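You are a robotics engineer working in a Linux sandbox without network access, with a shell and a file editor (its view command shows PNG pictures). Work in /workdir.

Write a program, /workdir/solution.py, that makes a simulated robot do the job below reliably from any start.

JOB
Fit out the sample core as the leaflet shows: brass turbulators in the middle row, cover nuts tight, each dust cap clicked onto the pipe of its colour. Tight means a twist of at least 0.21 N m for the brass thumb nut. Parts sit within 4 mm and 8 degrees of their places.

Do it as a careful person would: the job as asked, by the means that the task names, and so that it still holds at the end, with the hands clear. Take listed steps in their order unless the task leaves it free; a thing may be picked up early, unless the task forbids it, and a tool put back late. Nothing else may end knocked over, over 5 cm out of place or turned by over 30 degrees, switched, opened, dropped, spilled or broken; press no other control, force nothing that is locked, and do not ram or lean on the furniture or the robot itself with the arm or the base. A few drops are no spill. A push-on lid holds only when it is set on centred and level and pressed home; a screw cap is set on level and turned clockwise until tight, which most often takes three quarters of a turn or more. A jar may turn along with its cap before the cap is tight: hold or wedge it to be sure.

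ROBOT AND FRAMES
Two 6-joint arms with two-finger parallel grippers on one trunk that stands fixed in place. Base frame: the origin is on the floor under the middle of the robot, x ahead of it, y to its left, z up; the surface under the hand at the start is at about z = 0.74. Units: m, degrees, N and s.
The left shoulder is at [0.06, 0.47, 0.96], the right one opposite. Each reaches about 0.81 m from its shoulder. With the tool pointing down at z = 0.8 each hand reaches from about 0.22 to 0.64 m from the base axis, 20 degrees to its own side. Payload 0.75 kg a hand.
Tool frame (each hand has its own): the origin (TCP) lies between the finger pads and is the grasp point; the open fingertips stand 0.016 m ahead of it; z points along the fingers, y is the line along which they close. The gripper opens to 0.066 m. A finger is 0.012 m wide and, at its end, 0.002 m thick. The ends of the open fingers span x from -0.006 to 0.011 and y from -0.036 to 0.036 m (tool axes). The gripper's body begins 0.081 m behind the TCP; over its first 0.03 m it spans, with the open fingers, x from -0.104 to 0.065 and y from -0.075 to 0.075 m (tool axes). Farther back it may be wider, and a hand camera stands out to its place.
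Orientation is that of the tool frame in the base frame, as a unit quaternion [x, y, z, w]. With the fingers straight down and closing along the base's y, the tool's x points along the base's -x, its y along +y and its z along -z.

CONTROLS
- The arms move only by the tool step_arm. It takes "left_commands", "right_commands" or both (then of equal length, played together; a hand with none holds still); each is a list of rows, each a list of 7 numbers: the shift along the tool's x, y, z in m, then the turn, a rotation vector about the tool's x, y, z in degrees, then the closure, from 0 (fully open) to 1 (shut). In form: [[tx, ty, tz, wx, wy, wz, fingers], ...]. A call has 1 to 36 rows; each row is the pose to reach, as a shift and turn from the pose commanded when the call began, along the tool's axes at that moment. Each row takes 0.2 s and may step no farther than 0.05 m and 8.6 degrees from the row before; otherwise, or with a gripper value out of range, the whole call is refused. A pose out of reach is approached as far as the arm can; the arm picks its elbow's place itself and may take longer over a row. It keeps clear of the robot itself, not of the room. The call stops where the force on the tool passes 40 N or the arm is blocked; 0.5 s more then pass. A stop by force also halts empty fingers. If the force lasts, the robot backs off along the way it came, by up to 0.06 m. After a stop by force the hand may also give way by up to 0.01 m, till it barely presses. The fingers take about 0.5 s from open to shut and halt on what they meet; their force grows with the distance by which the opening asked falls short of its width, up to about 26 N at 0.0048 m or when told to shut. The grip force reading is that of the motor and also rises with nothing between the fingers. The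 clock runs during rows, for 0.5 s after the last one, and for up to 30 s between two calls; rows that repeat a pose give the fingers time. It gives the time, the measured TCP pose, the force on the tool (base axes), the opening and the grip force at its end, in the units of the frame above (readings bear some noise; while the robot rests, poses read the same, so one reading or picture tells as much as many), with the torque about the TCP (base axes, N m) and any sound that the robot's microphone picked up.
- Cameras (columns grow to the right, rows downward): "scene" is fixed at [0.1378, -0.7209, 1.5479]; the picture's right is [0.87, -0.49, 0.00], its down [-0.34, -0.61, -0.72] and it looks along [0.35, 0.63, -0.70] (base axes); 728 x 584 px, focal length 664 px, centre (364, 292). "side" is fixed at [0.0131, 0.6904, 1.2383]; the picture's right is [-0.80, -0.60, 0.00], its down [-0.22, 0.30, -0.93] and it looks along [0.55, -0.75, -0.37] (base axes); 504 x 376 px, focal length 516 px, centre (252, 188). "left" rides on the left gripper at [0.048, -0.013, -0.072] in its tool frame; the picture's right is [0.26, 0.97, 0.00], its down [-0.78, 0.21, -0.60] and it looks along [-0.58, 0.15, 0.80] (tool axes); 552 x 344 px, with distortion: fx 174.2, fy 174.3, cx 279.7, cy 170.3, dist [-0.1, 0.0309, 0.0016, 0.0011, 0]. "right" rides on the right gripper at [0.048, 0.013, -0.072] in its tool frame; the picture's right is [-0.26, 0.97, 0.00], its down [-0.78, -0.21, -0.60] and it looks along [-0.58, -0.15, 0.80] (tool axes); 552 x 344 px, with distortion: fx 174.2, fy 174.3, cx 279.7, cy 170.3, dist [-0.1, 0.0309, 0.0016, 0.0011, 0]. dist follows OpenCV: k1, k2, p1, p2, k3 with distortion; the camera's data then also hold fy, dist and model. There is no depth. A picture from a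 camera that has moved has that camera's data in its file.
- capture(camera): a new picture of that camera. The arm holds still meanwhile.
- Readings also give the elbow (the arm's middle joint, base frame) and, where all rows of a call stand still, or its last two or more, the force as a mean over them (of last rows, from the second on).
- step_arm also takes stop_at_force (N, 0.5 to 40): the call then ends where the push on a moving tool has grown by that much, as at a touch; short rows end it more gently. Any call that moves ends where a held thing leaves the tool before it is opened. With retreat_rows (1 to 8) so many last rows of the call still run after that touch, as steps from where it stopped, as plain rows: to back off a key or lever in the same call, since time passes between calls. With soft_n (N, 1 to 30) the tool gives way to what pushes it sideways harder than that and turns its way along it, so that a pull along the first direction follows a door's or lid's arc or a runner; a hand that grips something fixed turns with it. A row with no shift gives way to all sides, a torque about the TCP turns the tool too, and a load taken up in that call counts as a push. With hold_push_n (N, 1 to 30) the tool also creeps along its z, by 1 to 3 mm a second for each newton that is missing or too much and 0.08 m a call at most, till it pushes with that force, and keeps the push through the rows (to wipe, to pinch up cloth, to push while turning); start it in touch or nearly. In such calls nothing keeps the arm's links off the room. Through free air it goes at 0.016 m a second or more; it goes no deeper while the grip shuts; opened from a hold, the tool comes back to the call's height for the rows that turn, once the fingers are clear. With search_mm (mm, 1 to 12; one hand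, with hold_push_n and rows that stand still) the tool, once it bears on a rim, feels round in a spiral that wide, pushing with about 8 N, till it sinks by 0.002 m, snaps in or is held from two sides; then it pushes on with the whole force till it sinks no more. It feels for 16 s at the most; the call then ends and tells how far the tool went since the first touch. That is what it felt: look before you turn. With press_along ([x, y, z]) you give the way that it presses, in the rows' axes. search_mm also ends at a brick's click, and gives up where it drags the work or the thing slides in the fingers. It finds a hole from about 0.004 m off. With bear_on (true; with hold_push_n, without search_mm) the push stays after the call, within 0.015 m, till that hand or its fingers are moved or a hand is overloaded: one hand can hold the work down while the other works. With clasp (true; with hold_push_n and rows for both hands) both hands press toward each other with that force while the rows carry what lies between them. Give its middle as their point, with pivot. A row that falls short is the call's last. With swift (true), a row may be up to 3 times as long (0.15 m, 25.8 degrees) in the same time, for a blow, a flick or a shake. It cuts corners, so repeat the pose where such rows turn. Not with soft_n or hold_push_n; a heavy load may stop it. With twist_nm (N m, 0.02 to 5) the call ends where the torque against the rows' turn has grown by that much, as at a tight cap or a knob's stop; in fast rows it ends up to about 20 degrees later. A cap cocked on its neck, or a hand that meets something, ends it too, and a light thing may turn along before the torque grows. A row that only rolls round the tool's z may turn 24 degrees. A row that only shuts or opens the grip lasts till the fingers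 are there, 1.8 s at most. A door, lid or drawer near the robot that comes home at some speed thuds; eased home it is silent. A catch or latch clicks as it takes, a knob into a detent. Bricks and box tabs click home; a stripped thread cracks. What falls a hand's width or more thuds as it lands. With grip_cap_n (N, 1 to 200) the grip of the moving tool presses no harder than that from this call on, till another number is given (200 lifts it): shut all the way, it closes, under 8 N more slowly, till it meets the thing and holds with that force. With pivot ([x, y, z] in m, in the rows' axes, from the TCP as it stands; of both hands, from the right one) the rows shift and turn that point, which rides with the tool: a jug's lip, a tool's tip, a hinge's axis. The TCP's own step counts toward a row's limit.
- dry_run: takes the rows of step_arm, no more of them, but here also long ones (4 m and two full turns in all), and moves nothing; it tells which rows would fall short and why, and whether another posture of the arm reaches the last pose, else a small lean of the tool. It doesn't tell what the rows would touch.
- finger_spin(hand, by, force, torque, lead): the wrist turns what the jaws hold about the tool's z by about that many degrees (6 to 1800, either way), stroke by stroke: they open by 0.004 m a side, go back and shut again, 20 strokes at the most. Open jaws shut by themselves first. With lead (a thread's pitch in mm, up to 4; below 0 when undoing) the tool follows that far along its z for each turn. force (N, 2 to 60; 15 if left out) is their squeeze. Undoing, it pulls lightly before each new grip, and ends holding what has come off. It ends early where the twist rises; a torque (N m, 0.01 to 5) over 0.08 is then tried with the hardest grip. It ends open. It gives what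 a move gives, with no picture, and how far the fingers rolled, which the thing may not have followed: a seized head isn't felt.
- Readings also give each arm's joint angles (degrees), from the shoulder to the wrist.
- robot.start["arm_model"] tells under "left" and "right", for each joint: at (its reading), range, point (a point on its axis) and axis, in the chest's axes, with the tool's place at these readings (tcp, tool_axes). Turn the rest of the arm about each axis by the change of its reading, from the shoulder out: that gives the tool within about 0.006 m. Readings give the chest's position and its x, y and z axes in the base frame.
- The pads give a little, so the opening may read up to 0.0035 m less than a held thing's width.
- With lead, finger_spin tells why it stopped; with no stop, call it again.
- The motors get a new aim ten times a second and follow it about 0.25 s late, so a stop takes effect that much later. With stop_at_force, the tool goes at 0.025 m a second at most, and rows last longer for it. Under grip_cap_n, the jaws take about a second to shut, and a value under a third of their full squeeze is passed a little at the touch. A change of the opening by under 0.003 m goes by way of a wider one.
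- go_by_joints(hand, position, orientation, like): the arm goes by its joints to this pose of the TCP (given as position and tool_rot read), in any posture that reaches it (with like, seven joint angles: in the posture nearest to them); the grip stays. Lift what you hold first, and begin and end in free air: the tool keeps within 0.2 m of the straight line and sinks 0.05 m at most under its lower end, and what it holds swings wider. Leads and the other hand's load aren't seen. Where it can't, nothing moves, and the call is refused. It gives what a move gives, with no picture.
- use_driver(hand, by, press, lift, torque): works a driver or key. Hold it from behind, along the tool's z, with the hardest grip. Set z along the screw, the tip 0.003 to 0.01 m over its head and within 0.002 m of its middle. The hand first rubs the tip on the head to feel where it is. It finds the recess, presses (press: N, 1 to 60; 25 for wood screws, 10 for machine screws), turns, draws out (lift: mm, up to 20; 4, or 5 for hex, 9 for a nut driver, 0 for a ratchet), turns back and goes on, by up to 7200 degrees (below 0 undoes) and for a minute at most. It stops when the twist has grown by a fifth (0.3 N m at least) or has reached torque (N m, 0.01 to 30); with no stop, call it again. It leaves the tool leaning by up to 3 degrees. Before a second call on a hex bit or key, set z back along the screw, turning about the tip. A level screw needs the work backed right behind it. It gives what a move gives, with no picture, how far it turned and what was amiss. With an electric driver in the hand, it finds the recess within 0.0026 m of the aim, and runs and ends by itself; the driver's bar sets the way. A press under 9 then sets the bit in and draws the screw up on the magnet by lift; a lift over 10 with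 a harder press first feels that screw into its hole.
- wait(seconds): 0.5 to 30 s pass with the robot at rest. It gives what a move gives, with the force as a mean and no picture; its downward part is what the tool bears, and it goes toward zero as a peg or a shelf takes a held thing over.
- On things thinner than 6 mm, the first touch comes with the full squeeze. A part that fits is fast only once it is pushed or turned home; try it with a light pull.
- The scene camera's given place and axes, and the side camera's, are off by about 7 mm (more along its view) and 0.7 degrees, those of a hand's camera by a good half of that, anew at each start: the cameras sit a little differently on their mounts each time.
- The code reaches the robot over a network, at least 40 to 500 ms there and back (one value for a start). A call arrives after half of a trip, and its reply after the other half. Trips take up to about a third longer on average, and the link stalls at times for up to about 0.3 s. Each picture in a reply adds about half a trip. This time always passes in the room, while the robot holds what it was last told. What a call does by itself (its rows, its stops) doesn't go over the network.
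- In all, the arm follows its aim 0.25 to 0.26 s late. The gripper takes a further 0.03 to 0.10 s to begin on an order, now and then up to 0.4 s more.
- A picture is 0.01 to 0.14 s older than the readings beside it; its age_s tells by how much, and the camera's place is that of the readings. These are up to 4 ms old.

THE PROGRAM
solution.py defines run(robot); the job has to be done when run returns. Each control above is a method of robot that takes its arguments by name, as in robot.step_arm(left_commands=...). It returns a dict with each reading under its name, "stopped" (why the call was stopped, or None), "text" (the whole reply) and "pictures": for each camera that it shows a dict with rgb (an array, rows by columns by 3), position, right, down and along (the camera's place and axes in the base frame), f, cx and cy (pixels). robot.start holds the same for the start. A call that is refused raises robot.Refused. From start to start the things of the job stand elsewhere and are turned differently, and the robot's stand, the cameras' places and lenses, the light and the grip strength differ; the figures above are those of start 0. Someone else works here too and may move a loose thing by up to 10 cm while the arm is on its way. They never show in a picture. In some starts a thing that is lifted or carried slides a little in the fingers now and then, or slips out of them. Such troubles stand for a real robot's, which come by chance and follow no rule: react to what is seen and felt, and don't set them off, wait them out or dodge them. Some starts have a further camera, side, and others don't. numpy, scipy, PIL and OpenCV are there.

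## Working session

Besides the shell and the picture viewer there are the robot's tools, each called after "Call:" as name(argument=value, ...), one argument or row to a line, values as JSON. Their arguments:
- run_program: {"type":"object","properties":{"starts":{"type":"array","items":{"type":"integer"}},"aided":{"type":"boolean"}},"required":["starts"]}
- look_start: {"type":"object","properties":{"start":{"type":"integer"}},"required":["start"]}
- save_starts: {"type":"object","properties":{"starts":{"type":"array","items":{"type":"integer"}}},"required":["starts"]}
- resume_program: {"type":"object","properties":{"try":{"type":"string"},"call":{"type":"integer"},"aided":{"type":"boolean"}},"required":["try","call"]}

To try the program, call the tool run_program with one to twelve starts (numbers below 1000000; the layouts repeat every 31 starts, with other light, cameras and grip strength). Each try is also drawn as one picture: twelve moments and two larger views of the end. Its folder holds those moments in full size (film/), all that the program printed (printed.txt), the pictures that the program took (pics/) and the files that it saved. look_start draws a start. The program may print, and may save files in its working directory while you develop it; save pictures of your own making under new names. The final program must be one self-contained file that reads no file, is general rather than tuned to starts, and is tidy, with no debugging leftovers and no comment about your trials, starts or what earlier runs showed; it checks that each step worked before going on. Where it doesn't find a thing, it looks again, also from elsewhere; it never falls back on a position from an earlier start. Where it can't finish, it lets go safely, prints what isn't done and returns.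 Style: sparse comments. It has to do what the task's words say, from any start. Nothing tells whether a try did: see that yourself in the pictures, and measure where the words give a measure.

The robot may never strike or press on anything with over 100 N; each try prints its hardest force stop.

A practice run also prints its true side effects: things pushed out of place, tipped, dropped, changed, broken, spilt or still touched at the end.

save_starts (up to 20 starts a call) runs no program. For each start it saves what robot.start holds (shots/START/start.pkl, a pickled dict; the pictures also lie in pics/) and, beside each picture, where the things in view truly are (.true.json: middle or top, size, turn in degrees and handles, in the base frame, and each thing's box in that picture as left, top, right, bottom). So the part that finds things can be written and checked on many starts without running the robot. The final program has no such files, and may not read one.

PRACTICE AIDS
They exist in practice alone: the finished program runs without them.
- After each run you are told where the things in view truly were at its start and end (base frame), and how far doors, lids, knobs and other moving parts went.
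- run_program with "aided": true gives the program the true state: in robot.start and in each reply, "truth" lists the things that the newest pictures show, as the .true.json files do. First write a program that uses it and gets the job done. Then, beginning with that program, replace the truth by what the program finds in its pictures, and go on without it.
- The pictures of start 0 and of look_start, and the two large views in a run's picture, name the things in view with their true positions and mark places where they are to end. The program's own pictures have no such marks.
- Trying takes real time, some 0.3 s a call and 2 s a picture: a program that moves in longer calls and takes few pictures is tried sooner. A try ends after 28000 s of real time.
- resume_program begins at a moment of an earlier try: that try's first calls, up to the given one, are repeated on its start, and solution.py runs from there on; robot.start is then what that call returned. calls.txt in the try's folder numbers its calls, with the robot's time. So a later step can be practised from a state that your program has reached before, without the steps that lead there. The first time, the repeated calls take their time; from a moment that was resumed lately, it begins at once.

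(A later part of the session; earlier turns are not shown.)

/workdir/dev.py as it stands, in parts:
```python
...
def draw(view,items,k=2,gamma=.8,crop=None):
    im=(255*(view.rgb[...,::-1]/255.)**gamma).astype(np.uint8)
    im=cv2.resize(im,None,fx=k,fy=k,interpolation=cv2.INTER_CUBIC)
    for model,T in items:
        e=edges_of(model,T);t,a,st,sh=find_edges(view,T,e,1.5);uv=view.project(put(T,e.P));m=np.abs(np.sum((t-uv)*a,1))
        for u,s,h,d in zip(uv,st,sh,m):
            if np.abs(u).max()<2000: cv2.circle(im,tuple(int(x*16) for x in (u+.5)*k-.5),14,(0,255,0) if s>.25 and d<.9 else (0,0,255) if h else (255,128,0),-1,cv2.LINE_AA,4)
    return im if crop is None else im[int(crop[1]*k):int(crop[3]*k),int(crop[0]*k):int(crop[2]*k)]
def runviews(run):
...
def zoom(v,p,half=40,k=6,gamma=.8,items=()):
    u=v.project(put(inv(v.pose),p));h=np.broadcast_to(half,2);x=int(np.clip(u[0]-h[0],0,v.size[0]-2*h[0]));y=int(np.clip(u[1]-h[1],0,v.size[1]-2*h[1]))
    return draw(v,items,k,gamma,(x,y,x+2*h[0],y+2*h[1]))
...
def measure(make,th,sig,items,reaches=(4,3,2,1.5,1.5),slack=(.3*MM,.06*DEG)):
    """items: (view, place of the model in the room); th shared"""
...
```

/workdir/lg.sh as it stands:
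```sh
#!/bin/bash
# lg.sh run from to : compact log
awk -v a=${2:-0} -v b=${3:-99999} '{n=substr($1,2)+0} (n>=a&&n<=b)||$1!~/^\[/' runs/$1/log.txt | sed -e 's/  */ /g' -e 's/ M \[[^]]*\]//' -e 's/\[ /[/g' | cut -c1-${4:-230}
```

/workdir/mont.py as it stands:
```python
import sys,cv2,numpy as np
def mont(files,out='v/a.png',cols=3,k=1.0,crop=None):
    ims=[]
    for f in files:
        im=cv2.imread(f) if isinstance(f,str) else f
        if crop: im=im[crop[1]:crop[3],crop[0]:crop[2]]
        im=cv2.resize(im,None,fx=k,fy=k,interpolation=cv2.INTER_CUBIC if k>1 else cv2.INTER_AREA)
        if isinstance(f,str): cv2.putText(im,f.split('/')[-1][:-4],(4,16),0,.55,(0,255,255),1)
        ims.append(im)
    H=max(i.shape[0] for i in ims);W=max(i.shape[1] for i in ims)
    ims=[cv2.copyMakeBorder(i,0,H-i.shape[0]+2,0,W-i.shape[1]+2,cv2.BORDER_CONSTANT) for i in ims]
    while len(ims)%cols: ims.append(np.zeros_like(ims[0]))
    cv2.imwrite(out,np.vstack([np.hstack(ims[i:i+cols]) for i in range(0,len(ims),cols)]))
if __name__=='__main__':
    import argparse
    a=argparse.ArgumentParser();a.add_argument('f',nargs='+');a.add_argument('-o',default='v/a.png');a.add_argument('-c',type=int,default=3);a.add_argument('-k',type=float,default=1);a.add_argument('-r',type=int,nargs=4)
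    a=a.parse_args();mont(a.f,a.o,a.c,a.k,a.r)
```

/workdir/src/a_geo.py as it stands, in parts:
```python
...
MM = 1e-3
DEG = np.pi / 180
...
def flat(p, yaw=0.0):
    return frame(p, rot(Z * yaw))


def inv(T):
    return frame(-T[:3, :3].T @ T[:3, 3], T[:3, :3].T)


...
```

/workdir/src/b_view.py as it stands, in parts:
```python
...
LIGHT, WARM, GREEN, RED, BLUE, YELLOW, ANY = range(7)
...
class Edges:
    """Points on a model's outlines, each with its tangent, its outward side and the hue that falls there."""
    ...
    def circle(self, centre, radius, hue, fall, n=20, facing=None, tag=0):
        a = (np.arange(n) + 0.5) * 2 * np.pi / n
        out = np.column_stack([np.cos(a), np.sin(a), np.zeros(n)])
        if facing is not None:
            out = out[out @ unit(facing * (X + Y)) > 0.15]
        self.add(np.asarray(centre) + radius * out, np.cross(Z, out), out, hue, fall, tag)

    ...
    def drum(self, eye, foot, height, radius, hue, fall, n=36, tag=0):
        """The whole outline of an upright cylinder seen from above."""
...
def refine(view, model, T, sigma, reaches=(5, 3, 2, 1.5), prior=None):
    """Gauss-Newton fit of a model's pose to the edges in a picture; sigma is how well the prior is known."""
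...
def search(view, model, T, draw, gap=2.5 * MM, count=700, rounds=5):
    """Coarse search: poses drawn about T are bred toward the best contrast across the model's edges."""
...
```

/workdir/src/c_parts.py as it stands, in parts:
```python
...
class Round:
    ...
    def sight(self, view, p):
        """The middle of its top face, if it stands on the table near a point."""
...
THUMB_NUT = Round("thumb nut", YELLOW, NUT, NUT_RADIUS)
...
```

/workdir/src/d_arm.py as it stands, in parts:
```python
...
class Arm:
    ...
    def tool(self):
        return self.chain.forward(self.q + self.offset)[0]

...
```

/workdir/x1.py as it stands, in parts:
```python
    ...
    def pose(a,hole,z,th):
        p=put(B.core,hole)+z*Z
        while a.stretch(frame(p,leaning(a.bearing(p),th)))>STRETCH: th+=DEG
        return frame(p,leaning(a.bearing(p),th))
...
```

Call:
run_program(
  starts=[24,25,13],
  aided=true,
)

```text
start 24: the program ran to its end; ended at 1013 s after 460 calls; force stops 0; side effects: none; picture: runs/028_start24/film.png
truly, at the start (base frame, m): steel turbulator middle [0.464, 0.226, 0.786], turned -130.0 degrees; steel turbulator middle [0.423, 0.157, 0.786], turned -121.0 degrees; steel turbulator middle [0.504, 0.202, 0.786], turned -112.0 degrees; steel turbulator middle [0.483, 0.168, 0.786], turned -130.0 degrees; steel turbulator middle [0.523, 0.144, 0.786], turned -121.0 degrees; steel turbulator middle [0.502, 0.11, 0.786], turned -112.0 degrees; steel turbulator middle [0.583, 0.154, 0.786], turned -130.0 degrees; steel turbulator middle [0.562, 0.12, 0.786], turned -121.0 degrees; brass turbulator middle [0.444, 0.191, 0.786], turned -112.0 degrees; brass turbulator middle [0.462, 0.133, 0.786], turned -130.0 degrees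; brass turbulator middle [0.543, 0.178, 0.786], turned -121.0 degrees; header gasket middle [0.535, -0.446, 0.757], turned -55.0 degrees; header cover middle [0.73, -0.38, 0.765], turned -84.0 degrees; brass thumb nut middle [0.535, -0.277, 0.747], turned -108.0 degrees; brass thumb nut middle [0.433, -0.215, 0.747], turned -66.0 degrees; red dust cap middle [0.336, -0.211, 0.748], turned -152.0 degrees
truly, at the end (base frame, m): steel turbulator middle [0.464, 0.226, 0.786], turned -130.0 degrees; steel turbulator middle [0.483, 0.168, 0.786], turned -130.0 degrees; steel turbulator middle [0.523, 0.144, 0.786], turned -121.0 degrees; steel turbulator middle [0.502, 0.11, 0.786], turned -112.0 degrees; steel turbulator middle [0.583, 0.154, 0.786], turned -130.0 degrees; steel turbulator middle [0.562, 0.12, 0.786], turned -121.0 degrees; brass turbulator middle [0.462, 0.133, 0.786], turned -130.0 degrees; brass turbulator middle [0.543, 0.178, 0.786], turned -121.0 degrees; header gasket middle [0.535, -0.121, 0.813], turned -90.0 degrees; header cover middle [0.536, -0.119, 0.839], turned -90.0 degrees; brass thumb nut middle [0.535, -0.035, 0.847], turned -104.0 degrees; brass thumb nut middle [0.535, -0.205, 0.847], turned -36.0 degrees; red dust cap middle [0.336, -0.211, 0.748], turned -152.0 degrees; blue dust cap middle [0.383, -0.029, 0.748], turned -68.0 degrees; gasket rest middle [0.535, -0.446, 0.748], turned -55.0 degrees; turbulator stand middle [0.503, 0.156, 0.775], turned -121.0 degrees
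<run_path>.Trouble: a joint would pass its limit

start 25: the program ran to its end; ended at 717 s after 325 calls; force stops 0; side effects: none; picture: runs/028_start25/film.png
truly, at the start (base frame, m): steel turbulator middle [0.464, 0.305, 0.786], turned -93.0 degrees; steel turbulator middle [0.472, 0.226, 0.786], turned -84.0 degrees; steel turbulator middle [0.509, 0.31, 0.786], turned -75.0 degrees; steel turbulator middle [0.513, 0.27, 0.786], turned -93.0 degrees; steel turbulator middle [0.559, 0.275, 0.786], turned -84.0 degrees; steel turbulator middle [0.563, 0.235, 0.786], turned -75.0 degrees; steel turbulator middle [0.601, 0.319, 0.786], turned -93.0 degrees; steel turbulator middle [0.605, 0.279, 0.786], turned -84.0 degrees; brass turbulator middle [0.468, 0.265, 0.786], turned -75.0 degrees; brass turbulator middle [0.517, 0.23, 0.786], turned -93.0 degrees; brass turbulator middle [0.555, 0.315, 0.786], turned -84.0 degrees; header gasket middle [0.557, -0.317, 0.757], turned -102.0 degrees; header cover middle [0.734, -0.293, 0.765], turned -93.0 degrees; brass thumb nut middle [0.291, -0.086, 0.747], turned -125.0 degrees; brass thumb nut middle [0.478, -0.156, 0.747], turned -121.0 degrees; red dust cap middle [0.398, 0.036, 0.748], turned 58.0 degrees
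truly, at the end (base frame, m): steel turbulator middle [0.464, 0.305, 0.786], turned -93.0 degrees; steel turbulator middle [0.472, 0.226, 0.786], turned -84.0 degrees; steel turbulator middle [0.509, 0.31, 0.786], turned -75.0 degrees; steel turbulator middle [0.513, 0.27, 0.786], turned -93.0 degrees; steel turbulator middle [0.559, 0.275, 0.786], turned -84.0 degrees; steel turbulator middle [0.563, 0.235, 0.786], turned -75.0 degrees; steel turbulator middle [0.601, 0.319, 0.786], turned -93.0 degrees; steel turbulator middle [0.605, 0.279, 0.786], turned -84.0 degrees; brass turbulator middle [0.468, 0.265, 0.786], turned -75.0 degrees; brass turbulator middle [0.517, 0.23, 0.786], turned -93.0 degrees; brass turbulator middle [0.555, 0.315, 0.786], turned -84.0 degrees; header gasket middle [0.535, -0.02, 0.813], turned -90.0 degrees; header cover middle [0.536, -0.019, 0.839], turned -90.0 degrees; brass thumb nut middle [0.535, -0.105, 0.847], turned -116.0 degrees; brass thumb nut middle [0.209, -0.095, 0.747], turned -99.0 degrees; red dust cap middle [0.398, 0.036, 0.748], turned 58.0 degrees
Trying again: a part slipped from the right hand
Trying again: the thumb nut has moved
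<run_path>.Trouble: the left arm was stopped on its way

start 13: the program ran to its end; ended at 689 s after 309 calls; force stops 0; side effects: none; picture: runs/028_start13/film.png
truly, at the start (base frame, m): steel turbulator middle [0.457, 0.296, 0.786], turned -124.0 degrees; steel turbulator middle [0.423, 0.224, 0.786], turned -115.0 degrees; steel turbulator middle [0.499, 0.277, 0.786], turned -106.0 degrees; steel turbulator middle [0.482, 0.241, 0.786], turned -124.0 degrees; steel turbulator middle [0.523, 0.221, 0.786], turned -115.0 degrees; steel turbulator middle [0.506, 0.185, 0.786], turned -106.0 degrees; steel turbulator middle [0.582, 0.237, 0.786], turned -124.0 degrees; steel turbulator middle [0.565, 0.201, 0.786], turned -115.0 degrees; brass turbulator middle [0.44, 0.26, 0.786], turned -106.0 degrees; brass turbulator middle [0.465, 0.204, 0.786], turned -124.0 degrees; brass turbulator middle [0.54, 0.257, 0.786], turned -115.0 degrees; header gasket middle [0.384, -0.325, 0.757], turned -105.0 degrees; header cover middle [0.641, -0.344, 0.765], turned -93.0 degrees; brass thumb nut middle [0.365, -0.098, 0.747], turned -111.0 degrees; brass thumb nut middle [0.432, -0.103, 0.747], turned -119.0 degrees; red dust cap middle [0.35, -0.159, 0.748], turned -147.0 degrees
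truly, at the end (base frame, m): steel turbulator middle [0.457, 0.296, 0.786], turned -124.0 degrees; steel turbulator middle [0.423, 0.224, 0.786], turned -115.0 degrees; steel turbulator middle [0.499, 0.277, 0.786], turned -106.0 degrees; steel turbulator middle [0.482, 0.241, 0.786], turned -124.0 degrees; steel turbulator middle [0.523, 0.221, 0.786], turned -115.0 degrees; steel turbulator middle [0.506, 0.185, 0.786], turned -106.0 degrees; steel turbulator middle [0.582, 0.237, 0.786], turned -124.0 degrees; steel turbulator middle [0.565, 0.201, 0.786], turned -115.0 degrees; brass turbulator middle [0.44, 0.26, 0.786], turned -106.0 degrees; brass turbulator middle [0.465, 0.204, 0.786], turned -124.0 degrees; brass turbulator middle [0.54, 0.257, 0.786], turned -115.0 degrees; header gasket middle [0.534, -0.07, 0.813], turned -90.0 degrees; header cover middle [0.536, -0.069, 0.839], turned -90.0 degrees; brass thumb nut middle [0.535, -0.155, 0.847], turned -99.0 degrees; brass thumb nut middle [0.432, -0.103, 0.747], turned -119.0 degrees; red dust cap middle [0.35, -0.159, 0.748], turned -147.0 degrees
Trying again: the thumb nut has moved
Trying again: the thumb nut has moved
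Trying again: the thumb nut has moved
Trying again: the thumb nut has moved
<run_path>.Slipped: the thumb nut has moved
```

```bash
cd /workdir; ./lg.sh 028_start13 0 9999 250 | grep -v ' mv ' | grep -v 'gripped' | grep -v 'INHAND gasket' | head -62
```

```text
[48] core [533.98 -73.33 812.05 0. 0. -0.29]
[56] True [('red cap', array([349.1 , -159.67, 756.98])), ('thumb nut', array([364.17, -99.8 , 754.98])), ('thumb nut', array([432.33, -105.74, 754.99])), ('blue cap', array([395.11, -5.93, 756.99]))]
[59] PLAN gasket [382.26 -326.26 758. 0. 0. -15.7 ] [-11.47 -86.85 8.94] lean 6 az -0 draw [-0. -0. -0.]
[61] APPEARS [0.35 -0.81 1.71 0.02 0.19 -0.01] 139 0.91
[92] PLAN cover [639.14 -347.38 765. 0. 0. -3.76] [-1.89 -1.32 21.45] lean 27 az 35 draw [-0.04 -0.01 -0. ]
[94] APPEARS [-0.48 -0.46 2.06 0.37 0.07 0.12] 145 0.91
[104] INHAND cover [0.08 -0.38 -0.32 0.19 0.26 -0.52] 89 0.71 holes [75.86 -284.4 -38.96 62.8 -283.9 -39.21] op 43.6
[107] INHAND cover [0.04 -0.2 -0.09 -0.02 0.24 -0.01] 87 0.69 holes [-0.03 -0.85 42.67 -0.46 -0.85 41.5 ] op 43.6
[116] INHAND cover [-0.02 0.08 -0.01 -0.09 -0.16 0.03] 98 0.77 holes [1.29 1.32 7.32 1.66 1.32 6.53] op 43.6
[123] INHAND cover [-0.08 0.12 0.04 0.09 -0.09 -0.07] 92 0.72 holes [-0.1 0.19 -4.28 -0.43 0.19 -4.4 ] op 43.6
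[125] INHAND cover [-0.02 0.04 -0.16 -0.15 0.05 -0.09] 85 0.67 holes [-1.08 -0.78 -9.49 -1.82 -0.77 -8.45] op 43.3
[127] INHAND cover [0.02 0.12 -0.23 -0.31 0.14 -0.14] 81 0.64 holes [1.26 0.2 -13.41 0.93 0.2 -12.64] op 43.3
[129] PICK thumb nut right [364.17 -99.8 754.98] lean 6 az 51
[141] HOVER [533.55 -158.33 848.05] az 99 [-0.07 0.13 -0.53 -0. -0.19 0. ] [(31, 0.67), (30, 0.64)]
[141] APPEARS [1.22 1.54 0.66 0.08 -0.18 -0.36] 178 0.80
[148] NOTE docked [-0.25 0. 0.94] op 26.6 F [7.6 5.5 -1.8] lag [0.09 -0.65 -0.1 ] [([535, -155, 857], -64.0, 2)]
[151] NOTE first [0.97 -1.5 -1.62] op 26.6 F [-15.2 -10.5 2.1] lag [-0.05 -0.05 0.16] [([535, -155, 854], 164.0, 0)]
[156] NOTE stroke 264 [2.66 -2.7 0.89] op 26.8 F [-10.6 -8.7 -0.1] lag [0.26 0.48 0.34] [([535, -155, 854], 30.0, 0)]
[161] NOTE stroke 396 [2.6 -2.62 -0.08] op 26.2 F [-10.2 -10.2 0.9] lag [0.03 0.22 0.05] [([535, -155, 854], -105.0, 0)]
[166] NOTE stroke 528 [2.67 -2.93 -0.45] op 26.9 F [-9. -8.8 0.3] lag [0.17 0.21 -0.04] [([535, -155, 853], 121.0, 0)]
[171] NOTE stroke 660 [2.67 -2.94 -1.22] op 26.5 F [-10. -10.5 0.1] lag [0.08 0.21 0.36] [([535, -155, 853], -15.0, 0)]
[176] NOTE stroke 792 [2.27 -2.59 -1.77] op 26.7 F [-12.7 -10.3 0.3] lag [0.19 -0.3 0.01] [([535, -155, 852], -148.0, 0)]
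[181] NOTE stroke 924 [2.64 -2.71 -2.41] op 26.2 F [-10.9 -9.4 -0.4] lag [0.02 -0.05 0.2 ] [([535, -155, 852], 76.0, 0)]
[186] NOTE stroke 1056 [2.29 -2.68 -2.81] op 26.8 F [-11.9 -9.6 -0.1] lag [0.13 0.02 -0.13] [([535, -155, 851], -58.0, 0)]
[191] NOTE stroke 1188 [2.84 -3.08 -3.32] op 26.3 F [-11.3 -9.3 -0.3] lag [0.1 0.12 0.1 ] [([535, -155, 851], 166.0, 0)]
[196] NOTE stroke 1320 [2.39 -2.74 -3.93] op 26.7 F [-11.5 -9.6 -0.7] lag [0.11 0.13 -0. ] [([535, -155, 850], 34.0, 0)]
[201] NOTE stroke 1452 [2.95 -3.16 -4.29] op 26.4 F [-9.7 -8.7 0.8] lag [0.31 0.36 -0.07] [([535, -155, 850], -104.0, 0)]
[206] NOTE stroke 1584 [2.54 -2.79 -4.78] op 26.8 F [-11.7 -10.1 -0.1] lag [0.16 -0.02 -0.05] [([535, -155, 849], 123.0, 0)]
[211] NOTE stroke 1716 [3.3 -3.24 -5.16] op 26.2 F [-11.3 -9.7 0.1] lag [0.06 0.14 0.07] [([535, -155, 849], -14.0, 0)]
[216] NOTE stroke 1848 [2.87 -2.98 -5.27] op 27.0 F [-9.1 -8.3 0.3] lag [0.23 0.33 -0.11] [([535, -155, 848], -148.0, 0)]
[221] NOTE stroke 1980 [3.13 -3.17 -5.74] op 26.1 F [-10.7 -9.7 0.7] lag [0.17 0.17 0.14] [([535, -155, 848], 75.0, 0)]
[226] NOTE stroke 2112 [3.16 -3.26 -6.62] op 26.8 F [-11.4 -9.6 -0.1] lag [0.2 0.08 0.34] [([535, -155, 847], -57.0, 0)]
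[231] NOTE stroke 2244 [13. -9.97 -5.47] op 20.9 F [0.1 -9.3 0.2] lag [1.13 1.04 -0.22] [([535, -155, 847], -89.0, 0)]
[236] NOTE stroke 2376 [3.02 -3.11 -7.15] op 26.9 F [-11. -11. 0.8] lag [0.34 0.06 0.94] [([535, -155, 847], -89.0, 0)]
[241] NOTE stroke 2508 [3.08 -2.96 -7.18] op 26.8 F [-10.2 -10.1 -0.2] lag [0.29 0.08 1.18] [([535, -155, 847], -90.0, 0)]
[246] NOTE stroke 2640 [2.76 -2.89 -8.31] op 26.6 F [-11.9 -10.9 -0.1] lag [0.24 0.41 1.36] [([535, -155, 847], -91.0, 0)]
[250] >> step_arm stopped in row 24 (right hand): the held thing left the tool; the commanded pose is now the measured one ['stopped in row 24 (right hand): the held thing left the tool; the commanded pose is now the measured one']
[252] NOTE stroke 2772 [19.06 -13.93 -5.41] op 0.0 F [-4.6 -2.4 -1.4] lag [-0.01 -0.23 0.06] [([535, -155, 847], -97.0, 0)]
[257] NOTE stroke 2904 [2.2 -2.3 -7.47] op 26.7 F [-11.2 -9.8 -0.4] lag [0.34 0.56 1.5 ] [([535, -155, 847], -98.0, 0)]
[262] NOTE stroke 3036 [2.34 -2.36 -7.82] op 26.5 F [-4. -4.8 1.9] lag [0.32 0.27 1.66] [([535, -155, 847], -98.0, 0)]
[267] NOTE stroke 3168 [2.21 -2.42 -7.56] op 26.6 F [-11.3 -9.3 -1. ] lag [0.28 0.28 1.65] [([535, -155, 847], -99.0, 0)]
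[272] NOTE stroke 3300 [2.05 -2.3 -7.64] op 26.8 F [-10.3 -8. -0.3] lag [0.2 0.21 1.81] [([535, -155, 847], -99.0, 0)]
[277] NOTE stroke 3432 [2.5 -2.82 -7.84] op 26.8 F [-9. -8.7 -0.8] lag [0.26 0.58 1.95] [([535, -155, 847], -99.0, 0)]
[280] PICK thumb nut left [432.33 -105.74 754.99] lean 48 az -37
[288] PICK thumb nut left [431.71 -106.55 754.99] lean 48 az -37
[296] PICK thumb nut left [431.57 -106.61 754.99] lean 48 az -37
[304] PICK thumb nut left [431.68 -106.62 754.99] lean 48 az -37
[309] Traceback (most recent call last):
 File "solution.py", line 1768, in run
 try: body(_Rb(robot))
 ~~~~^^^^^^^^^^^^
 File "solution.py", line 1815, in body
 for s in STUDS[::-1]: B.persist(Nut(B,THUMB_NUT,s+STUD*Z).fit)
 ~~~~~~~~~^^^^^^^^^^^^^^^^^^^^^^^^^^^^^^^
 File "solution.py", line 1018, in persist
 return step()
 File "solution.py", line 1688, in fit
 arc = self.fetch()
 File "solution.py", line 1646, in fetch
 self.pick(*plan)
 ~~~~~~~~~^^^^^^^
 File "solution.py", line 1794, in fp
```

```bash
cd /workdir; ./lg.sh 028_start25 0 9999 250 | grep -v ' mv ' | grep -v 'gripped' | grep -v 'INHAND gasket' | grep -v 'stroke [0-9][0-9][0-9] \|stroke 1[0-9][0-9][0-9] ' | head -62
```

```text
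[48] core [526.36 -26.26 812.03 0. 0. -0.74]
[56] True [('thumb nut', array([282.4 , -88.68, 754.98])), ('thumb nut', array([468.51, -161.87, 755.03])), ('red cap', array([390.47, 31.29, 756.99])), ('blue cap', array([529.67, 133.83, 756.99]))]
[59] PLAN gasket [545.11 -325.54 758. 0. 0. -12.42] [-2.42 -86.85 9.5 ] lean 18 az -0 draw [-0. -0. -0.]
[61] APPEARS [-0.82 0.82 -0.01 -0.17 0.32 -0.02] 156 0.92
[69] >> step_arm stopped in row 8 (right hand): the held thing left the tool; the commanded pose is now the measured one ['stopped in row 8 (right hand): the held thing left the tool; the commanded pose is now the measured one']
[74] PLAN gasket [544.08 -325.08 758. 0. 0. -12.05] [-2.42 -86.85 9.5 ] lean 18 az -0 draw [-0. -0. -0.]
[76] APPEARS [0.13 0.44 -0.3 -0.08 0.19 -0.03] 157 0.92
[107] PLAN cover [721.76 -302.35 765. 0. 0. -3.5 ] [-3.5 -3.5 20.13] lean 45 az 45 draw [-0.11 -0.03 -0. ]
[109] APPEARS [0.07 1.35 1.15 0.24 -0.23 0.22] 148 0.92
[121] INHAND cover [-0.49 -0.45 0.33 0.45 -0.51 0.42] 64 0.57 holes [145.7 -488.27 -38.5 86.25 -477.54 -37.94] op 42.3
[124] INHAND cover [-0.01 -0.03 -0.04 0.01 0.23 -0.02] 75 0.66 holes [-0.41 -0.27 42.65 -0.71 -0.27 42.46] op 42.3
[132] INHAND cover [0.05 -0.04 -0.11 -0.06 0.08 0. ] 83 0.73 holes [0.91 -0.17 8.65 0.25 -0.17 8.51] op 42.3
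[137] INHAND cover [-0.12 -0.06 0.11 -0.47 0.28 -0.02] 69 0.60 holes [0.83 -0.33 -3.73 1.1 -0.32 -1.85] op 42.3
[139] INHAND cover [-0.13 -0.06 0.06 -0.61 0.39 -0.09] 39 0.35 holes [-1.1 -1.13 -11.71 -1.49 -1.12 -9.44] op 42.3
[141] INHAND cover [-0.04 0.09 0.11 -0.19 0.19 -0.1 ] 71 0.62 holes [1.19 0.02 -13.16 0.53 0.02 -12.73] op 42.3
[143] PICK thumb nut right [282.4 -88.68 754.98] lean 9 az 60
[153] HOVER [525.27 -111.26 848.03] az 104 [0.56 0.03 -0.21 0. -0.51 -0. ] [(33, 0.7), (34, 0.71)]
[153] APPEARS [1.27 2.37 0.74 0.18 -0.17 0.07] 174 0.78
[161] NOTE docked [-0.94 0.81 1.17] op 26.4 F [12.3 9.1 -0.7] lag [0.05 0.08 0.16] [([535, -105, 856], -92.0, 4)]
[164] NOTE first [2.7 -2.29 -1.36] op 26.4 F [-12.4 -12.7 1.3] lag [0.14 -0.25 0.49] [([535, -105, 854], 137.0, 0)]
[239] NOTE stroke 2112 [4.07 -3.8 -9.03] op 27.0 F [-12.6 -12.8 -1.3] lag [0.05 -0.05 0.6 ] [([535, -105, 847], -83.0, 0)]
[244] NOTE stroke 2244 [9.91 -6.97 -8.63] op 26.0 F [-4.6 -11.3 -0.7] lag [0.37 0. 0.81] [([535, -105, 847], -108.0, 0)]
[249] NOTE stroke 2376 [13.45 -8.49 -7.44] op 23.0 F [-2.1 -9.7 -2.4] lag [0.82 0.62 0.49] [([535, -105, 847], -112.0, 0)]
[254] NOTE stroke 2508 [14.87 -9.37 -8.26] op 21.0 F [-1.5 -10.7 -0.5] lag [0.73 0.33 0.42] [([535, -105, 847], -113.0, 0)]
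[259] NOTE stroke 2640 [15.04 -9.76 -9.33] op 21.5 F [-1.1 -11. -0.1] lag [0.76 0.48 0.34] [([535, -105, 847], -113.0, 0)]
[264] NOTE stroke 2772 [15.12 -9.59 -9.64] op 21.7 F [1.8 -7.7 0.2] lag [0.77 0.77 0.31] [([535, -105, 847], -114.0, 0)]
[269] NOTE stroke 2904 [14.79 -9.16 -9.65] op 22.4 F [2.5 -6.5 -0.1] lag [0.63 0.9 0.67] [([535, -105, 847], -114.0, 0)]
[274] NOTE stroke 3036 [15.13 -9.14 -9.87] op 22.2 F [3. -6.2 0. ] lag [0.64 0.66 0.42] [([535, -105, 847], -114.0, 0)]
[279] NOTE stroke 3168 [14.91 -9.19 -9.65] op 22.8 F [-0.3 -8. -0.1] lag [0.66 0.83 0.38] [([535, -105, 847], -115.0, 0)]
[284] NOTE stroke 3300 [14.85 -9.14 -9.53] op 22.4 F [-0.9 -10.2 -0.1] lag [0.65 0.17 0.53] [([535, -105, 847], -115.0, 0)]
[289] NOTE stroke 3432 [14.54 -9.36 -9.66] op 22.4 F [-0.9 -9.9 -0.1] lag [0.62 -0.02 0.55] [([535, -105, 847], -116.0, 0)]
[292] PICK thumb nut right [468.51 -161.87 755.03] lean 15 az 42
[304] HOVER [260. -60. 740.03] az 64 [-0.09 0.06 -0.48 -0.03 -0.32 -0. ] [(27, 0.6), (29, 0.64)]
[310] PICK thumb nut left [260. -60. 755.03] lean 39 az -99
[323] PICK thumb nut left [200.5 -97.1 754.98] lean 39 az -106
[324] >> step_arm stopped in row 16 (left hand): the arm was blocked (arm near the robot's body); the commanded pose is now the measured one ['stops so far: 1', "stopped in row 16 (left hand): the arm was blocked (arm near the robot's body); the comm
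[325] >> go_by_joints None ['stops so far: 1']
[325] Traceback (most recent call last):
 File "solution.py", line 1768, in run
 try: body(_Rb(robot))
 ~~~~^^^^^^^^^^^^
 File "solution.py", line 1815, in body
 for s in STUDS[::-1]: B.persist(Nut(B,THUMB_NUT,s+STUD*Z).fit)
 ~~~~~~~~~^^^^^^^^^^^^^^^^^^^^^^^^^^^^^^^
 File "solution.py", line 1018, in persist
 return step()
 File "solution.py", line 1688, in fit
 arc = self.fetch()
 File "solution.py", line 1646, in fetch
 self.pick(*plan)
 ~~~~~~~~~^^^^^^^
 File "solution.py", line 1794, in fp
 PR('PICK',s.kind.name,arm.side,p*1e3,'lean %.0f az %.0f'%(lean/DEG,az/DEG));_fp(s,arm,p,lean,az)
 ~~~^^^^^^^^^^^^^^^^^
 File "solution.py", line 1589, in pick
 arm.travel(flat(p + 0.04 * Z, azimuth) @ self.grip(lean), bench.floor, self.wide)
 ~~~~~~~~~~^^^^^^^^^^^^^^^^^^^^^^^^^^^^^^^^^^^^^^^^^^^^^^^^^^^^^^^^^^^^^^^^^^^^^^^
 File "solution.py", line 911, in travel
 raise Trouble("the %s arm was stopped on its way" % self.side)
<run_path>.Trouble: the left arm was stopped on its way
```

```bash
cd /workdir; grep -h 'NOTE stroke' runs/028_start13/log.txt | sed 's/  */ /g' | sed 's/.*NOTE//; s/\[[^]]*\] op/op/' | cut -c1-150 | sed -n '12,30p'; ./lg.sh 028_start24 0 9999 250 | grep -v ' mv ' | grep -v 'gripped' | grep -v 'INHAND gasket' | grep -v 'stroke' | cut -c1-190 | tail -42 | grep -v '^ '; grep -h 'NOTE stroke' runs/028_start24/log.txt | sed 's/  */ /g' | sed 's/.*NOTE//' | cut -c1-170 | awk '$2>2000'
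```

```text
 stroke 1716 op 26.2 F [-11.3 -9.7 0.1] M [0.23, -0.26, 0.06] lag [0.06 0.14 0.07] [([535, -155, 849], -14.0, 0)]
 stroke 1848 op 27.0 F [-9.1 -8.3 0.3] M [0.23, -0.07, 0.06] lag [ 0.23 0.33 -0.11] [([535, -155, 848], -148.0, 0)]
 stroke 1980 op 26.1 F [-10.7 -9.7 0.7] M [0.27, -0.22, 0.07] lag [0.17 0.17 0.14] [([535, -155, 848], 75.0, 0)]
 stroke 2112 op 26.8 F [-11.4 -9.6 -0.1] M [0.28, -0.24, 0.12] lag [0.2 0.08 0.34] [([535, -155, 847], -57.0, 0)]
 stroke 2244 op 20.9 F [ 0.1 -9.3 0.2] M [0.29, -0.36, 0.0] lag [ 1.13 1.04 -0.22] [([535, -155, 847], -89.0, 0)]
 stroke 2376 op 26.9 F [-11. -11. 0.8] M [0.12, -0.13, 0.3] lag [0.34 0.06 0.94] [([535, -155, 847], -89.0, 0)]
 stroke 2508 op 26.8 F [-10.2 -10.1 -0.2] M [0.05, -0.05, 0.33] lag [0.29 0.08 1.18] [([535, -155, 847], -90.0, 0)]
 stroke 2640 op 26.6 F [-11.9 -10.9 -0.1] M [0.15, -0.13, 0.28] lag [0.24 0.41 1.36] [([535, -155, 847], -91.0, 0)]
 stroke 2772 op 0.0 F [-4.6 -2.4 -1.4] M [-0.02, -0.07, 0.03] lag [-0.01 -0.23 0.06] [([535, -155, 847], -97.0, 0)]
 stroke 2904 op 26.7 F [-11.2 -9.8 -0.4] M [0.13, -0.14, 0.41] lag [0.34 0.56 1.5 ] [([535, -155, 847], -98.0, 0)]
 stroke 3036 op 26.5 F [-4. -4.8 1.9] M [-0.05, 0.16, 0.42] lag [0.32 0.27 1.66] [([535, -155, 847], -98.0, 0)]
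 stroke 3168 op 26.6 F [-11.3 -9.3 -1. ] M [0.11, -0.13, 0.47] lag [0.28 0.28 1.65] [([535, -155, 847], -99.0, 0)]
 stroke 3300 op 26.8 F [-10.3 -8. -0.3] M [0.1, -0.09, 0.47] lag [0.2 0.21 1.81] [([535, -155, 847], -99.0, 0)]
 stroke 3432 op 26.8 F [-9. -8.7 -0.8] M [-0.05, -0.09, 0.52] lag [0.26 0.58 1.95] [([535, -155, 847], -99.0, 0)]
[124] INHAND cover [-0.02 0.23 0.06 -0.14 0.04 0.05] 151 0.76 holes [-0.25 0.93 -12.85 0.62 0.94 -13.13] op 43.5
[126] PICK thumb nut right [430.59 -214.07 755.02] lean 6 az 35
[138] HOVER [532.29 -201.31 848.02] az 96 [-0.1 0.06 0.18 -0.01 -0.67 0. ] [(32, 0.68), (33, 0.72)]
[138] APPEARS [0.67 1.09 0.49 0.28 -0.05 0.18] 171 0.77
[145] NOTE docked [0.19 -0.02 1.36] op 26.2 F [8.3 4.6 -1.5] lag [-0.1 -0.36 0.12] [([536, -204, 857], -6.0, 1)]
[148] NOTE first [-0.27 -1. -1.87] op 26.1 F [-12.7 -9. 3.1] lag [0.02 0.2 0.25] [([535, -205, 854], -140.0, 0)]
[276] PICK thumb nut right [532.82 -274.76 754.99] lean 36 az 52
[287] HOVER [531.93 -31.31 848.02] az 97 [0.76 0.16 0.29 0. -0.22 0. ] [(19, 0.41), (23, 0.49)]
[287] APPEARS [-0.01 0.79 -0.27 0.33 0.02 0.08] 72 0.88
[295] NOTE docked [-0.08 0.77 1.67] op 26.2 F [-6.6 -4.6 0.6] lag [-0.07 0.07 0.12] [([536, -34, 858], -68.0, 2)]
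[298] NOTE first [1.99 -0.79 -0.67] op 26.2 F [-8.9 -12.5 2.3] lag [-0.15 0.65 0.39] [([535, -35, 855], -179.0, 0)]
[456] PICK red cap left [333.88 -208.47 756.99] lean 57 az -88
[460] Traceback (most recent call last):
<run_path>.Trouble: a joint would pass its limit

 stroke 2112 [ 0.01 -1.87 -7.89] op 26.3 F [-9.8 -7.8 -0.4] M [0.24, -0.15, 0.07] lag [0.03 0.41 0.36] [([535, -205, 848], 12.0, 0)]
 stroke 2244 [ 0.56 -1.91 -7.49] op 26.9 F [-7.7 -7.4 -1.1] M [0.09, -0.1, 0.28] lag [0.17 0.74 0.98] [([535, -205, 847], -30.0, 0)]
 stroke 2376 [ 0.01 -1.43 -7.98] op 26.8 F [-8.5 -7. 0. ] M [0.02, -0.17, 0.28] lag [0.08 0.52 1.52] [([535, -205, 847], -31.0, 0)]
 stroke 2508 [ 1.14 -2.39 -8.42] op 26.7 F [-8.6 -7.9 0.1] M [0.09, -0.07, 0.28] lag [0.22 0.85 1.39] [([535, -205, 847], -32.0, 0)]
 stroke 2640 [ 0.09 -1.86 -9.44] op 27.0 F [-9.1 -8. -1. ] M [0.09, -0.07, 0.3] lag [0.15 0.59 1.27] [([535, -205, 847], -32.0, 0)]
 stroke 2772 [ 0.77 -2.4 -9.33] op 26.6 F [-9.4 -7. -1.4] M [0.14, -0.13, 0.3] lag [0.14 0.59 1.19] [([535, -205, 847], -33.0, 0)]
 stroke 2904 [ 0.22 -1.81 -10.05] op 27.0 F [-10.6 -8.4 -0.7] M [0.24, -0.1, 0.27] lag [0.18 0.36 0.92] [([535, -205, 847], -34.0, 0)]
 stroke 3036 [ 0.58 -1.92 -9.76] op 26.9 F [-9.1 -7.4 -0.8] M [0.08, -0.05, 0.33] lag [0.07 0.86 1.66] [([535, -205, 847], -34.0, 0)]
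 stroke 3168 [ 0.6 -1.97 -9.67] op 27.1 F [-9.8 -8.9 -0.5] M [0.16, -0.11, 0.3] lag [0.12 0.3 1.49] [([535, -205, 847], -35.0, 0)]
 stroke 3300 [ 0.73 -2.04 -9.81] op 26.9 F [-5.1 -4.5 1.5] M [0.0, 0.14, 0.29] lag [0.07 0.39 1.37] [([535, -205, 847], -35.0, 0)]
 stroke 3432 [ 0.87 -2.01 -9.73] op 26.8 F [-8.6 -8.2 -0.2] M [0.14, -0.12, 0.35] lag [0.1 0.85 1.73] [([535, -205, 847], -36.0, 0)]
 stroke 2052 [ 0.7 -0.38 -9.25] op 26.6 F [ -8.1 -11.9 0.3] M [0.17, 0.06, 0.08] lag [-0.01 0.91 -0.52] [([535, -35, 848], -17.0, 0)]
 stroke 2160 [ 1.59 -0.79 -9.7 ] op 27.2 F [ -7.1 -12.2 -0.5] M [0.1, 0.04, 0.34] lag [-0.1 1.08 0.68] [([535, -35, 847], -98.0, 0)]
 stroke 2268 [ 1.03 -0.76 -8.69] op 26.9 F [ -7.6 -10.6 -0.5] M [0.04, -0.01, 0.33] lag [-0.01 1.06 0.48] [([535, -35, 847], -99.0, 0)]
 stroke 2376 [ 1.81 -1. -8.87] op 27.0 F [ -8.5 -12.5 -0.3] M [0.12, -0.12, 0.36] lag [-0.14 0.73 0.7 ] [([535, -35, 847], -100.0, 0)]
 stroke 2484 [ 2.07 -0.72 -9.22] op 27.0 F [ -8.3 -11.7 0.1] M [0.16, -0.04, 0.42] lag [-0.04 1.16 0.87] [([535, -35, 847], -100.0, 0)]
 stroke 2592 [ 1.39 -0.86 -9.93] op 26.8 F [ -7.8 -11.5 1. ] M [0.15, -0.01, 0.42] lag [0.08 1.38 0.64] [([535, -35, 847], -101.0, 0)]
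 stroke 2700 [ 1.82 -0.96 -9.79] op 26.6 F [ -6.6 -11.2 -0.5] M [0.01, 0.02, 0.38] lag [-0.03 1.19 0.8 ] [([535, -35, 847], -101.0, 0)]
 stroke 2808 [ 1.33 -0.8 -10.55] op 26.5 F [ -7.7 -12.5 -0.4] M [0.06, -0.05, 0.47] lag [-0.21 1. 0.87] [([535, -35, 847], -102.0, 0)]
 stroke 2916 [ 2.26 -0.82 -9.8 ] op 27.0 F [ -6.4 -11.6 0.2] M [0.14, -0.03, 0.44] lag [0.03 1.2 0.69] [([535, -35, 847], -102.0, 0)]
 stroke 3024 [ 1.87 -0.91 -9.46] op 26.9 F [ -8.6 -12.8 0.5] M [0.1, -0.11, 0.44] lag [-0.14 0.65 1.05] [([535, -35, 847], -103.0, 0)]
 stroke 3132 [ 0.95 -0.81 -10.17] op 26.9 F [ -7.4 -12.4 1.2] M [0.15, 0.0, 0.44] lag [0.22 1.04 0.44] [([535, -35, 847], -103.0, 0)]
 stroke 3240 [ 0.54 -0.81 -9.74] op 26.6 F [ -7.1 -12. 0.7] M [0.06, 0.02, 0.41] lag [0.15 0.98 0.63] [([535, -35, 847], -104.0, 0)]
 stroke 3348 [ 0.27 -0.71 -10.21] op 26.8 F [ -7.8 -11.7 0.8] M [0.02, 0.0, 0.47] lag [0.05 1.35 0.67] [([535, -35, 847], -104.0, 0)]
 stroke 3456 [ 0.67 -0.81 -10.79] op 26.9 F [ -5.2 -10.8 -0.4] M [0.17, 0.01, 0.42] lag [0.27 1.56 0.3 ] [([535, -35, 847], -104.0, 0)]
```

```bash
cd /workdir; cat > t44.py <<'E'
from dev import *
L,V=runviews('028_start13')
out=[]
for v in V:
    if 280<v.n<292 or v.n in(131,141):
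        p=np.array([.4323,-.1057,.755]) if v.n>200 else np.array([.36417,-.0998,.755])
        T=inv(v.pose)@flat(p);T=search(v,THUMB_NUT.model,T,np.eye(6)[:,:2]*2*MM,2*MM,60,3)
        f=refine(v,THUMB_NUT.model,T,np.r_[3*MM,3*MM,.2*MM,1e-3,1e-3,1e-3],(2.5,1.5));print(v.n,f.count,f.share,(v.pose@f.T)[:3,3]*1e3,THUMB_NUT.sight(v,p))
        out.append(draw(v,[(THUMB_NUT.model,f.T)],1.4))
mont([out[0],out[2]],cols=2)
E
python t44.py
```

```text
131 47 0.734375 [ 363.89 -101.5   754.99] [ 0.36 -0.1   0.75]
141 0 0.0 [364.01 -99.58 755.  ] None
283 39 0.6290322580645161 [ 430.51 -104.69  754.97] None
288 47 0.734375 [ 431.7  -106.56  754.99] [ 0.43 -0.11  0.75]
291 39 0.6290322580645161 [ 430.26 -104.76  754.96] None
```

View /workdir/v/a.png

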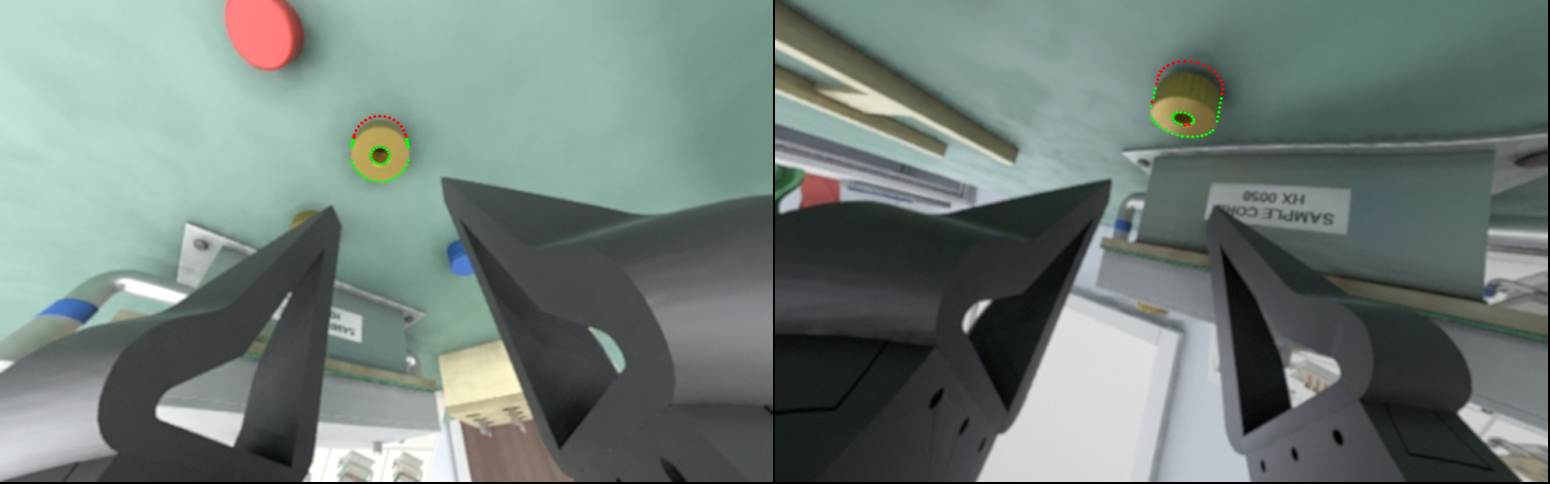

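```bash
cd /workdir; ./lg.sh 028_start24 452 461 200 | grep -v '^  ' | head -30; cat > t45.py <<'E'
from dev import *
L,V=runviews('028_start13')
def make(th):
    def m(eye):
        e=Edges();e.drum(eye,-th[0]*Z,th[0],th[1],YELLOW,.4);e.circle(0*Z,th[2],LIGHT,-.4,16);return e
    return m
items=[]
for v in V:
    if v.n in(283,291,299): items.append((v,flat([.4304,-.1047,.755])))
    if v.n in(141,): items.append((v,v.tool@v.log['held']))
print(measure(make,[.010,.0138,.0044],.002,items,slack=(2*MM,.1*DEG))[::2][0]*1e3)
th,Ts,q,sd=measure(make,[.010,.0138,.0044],.002,items,slack=(2*MM,.1*DEG));print(th*1e3,q,sd*1e3)
out=[zoom(v,(v.pose@T)[:3,3],45,5,items=[(make(th),T)]) for (v,_),T in zip(items,Ts)]
out+=[zoom(v,[.5335,-.158,.85],45,5) for v in V if v.n in(156,216,277)]
mont(out,cols=3)
E
python t45.py
```

```text
[452] mv r 22 [527.19 -30.55 858.83] q [53. 56. 47. -39. 63. 73.] lag [0.21 0.07 -2.37 0.2 1.16 0.42] F [-5.2 -10.8 -0.4] op 26.9 33.3 t 996.8 
[453] NOTE stroke 3456 [0.67 -0.81 -10.79] op 26.9 F [-5.2 -10.8 -0.4] lag [0.27 1.56 0.3 ] [([535, -35, 847], -104.0, 0)]
[454] mv r 2 [527.17 -30.35 860.02] q [53. 56. 46. -39. 64. 74.] lag [0.14 -0.1 -1.85 0.28 0.64 -0.5 ] F [-3.4 -5.6 1.4] op 38.8 0.1 t 998.1 
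[455] mv r 3 [527.25 -29.63 860.41] q [53. 56. 45. -39. 64. 74.] lag [0.17 -0.33 -1.2 -0.15 0.28 -0.29] F [-7.3 -10.8 0.6] op 41.9 0.1 t 999.3 
[456] mv r 6 [525.61 -30.55 896.16] q [53. 53. 44. -38. 67. 71.] lag [0.15 -2.34 -2.74 0.28 1.14 -1.03] F [-0.2 -0.3 -3.1] op 41.9 0.1 t 1001.1 
[456] PICK red cap left [333.88 -208.47 756.99] lean 57 az -88
[457] mv r 20 [383.15 -404.16 988.81] q [11. -11. 116. -1. 63. -3.] lag [0.25 -1.32 -0.59 0.27 0.28 -0.09] F [6.6 2.1 1.1] op 41.9 0.0 t 1005.9 
[458] mv l 17 [333.3 -200.34 802.33] q [62. 64. 49. 63. 23. -73.] lag [0.12 -0.29 -1.19 0.19 -0.27 0.09] F [-4.1 8. 4. ] op 35.9 0.1 t 1012.1 
[460] mv l 3 [332.94 -201.57 790.63] q [62. 66. 48. 64. 22. -74.] lag [0.2 -0.1 -1.57 0.02 -0.13 0.43] F [-4.3 7.6 5. ] op 35.9 0.1 t 1013.4 
[460] Traceback (most recent call last):
 File "solution.py", line 1768, in run
 try: body(_Rb(robot))
 ~~~~^^^^^^^^^^^^
 File "solution.py", line 1817, in body
 B.persist(Cap(B,k,p).fit);B.regard(B.busy,put(B.core,p),.16)
 ~~~~~~~~~^^^^^^^^^^^^^^^^
 File "solution.py", line 1018, in persist
 return step()
 File "solution.py", line 1717, in fit
 azimuth = self.fetch()
 File "solution.py", line 1646, in fetch
 self.pick(*plan)
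 ~~~~~~~~~^^^^^^^
 File "solution.py", line 1794, in fp
 PR('PICK',s.kind.name,arm.side,p*1e3,'lean %.0f az %.0f'%(lean/DEG,az/DEG));_fp(s,arm,p,lean,az)
 ~~~^^^^^^^^^^^^^^^^^
 File "solution.py", line 1594, in pick
 arm.dock(flat(p, azimuth) @ self.grip(lean), [PAD], np.array([26, 14, 5, 0]) * MM, 0.8 * MM, 2)
 ~~~~~~~~^^^^^^^^^^^^^^^^^^^^^^^^^^^^^^^^^^^^^^^^^^^^^^^^^^^^^^^^^^^^^^^^^^^^^^^^^^^^^^^^^^^^^^^
 File "solution.py", line 888, in dock
[10.49 13.57  4.47]
[10.49 13.57  4.47] (np.float64(0.13), 217) [0.14 0.13 0.06]
```

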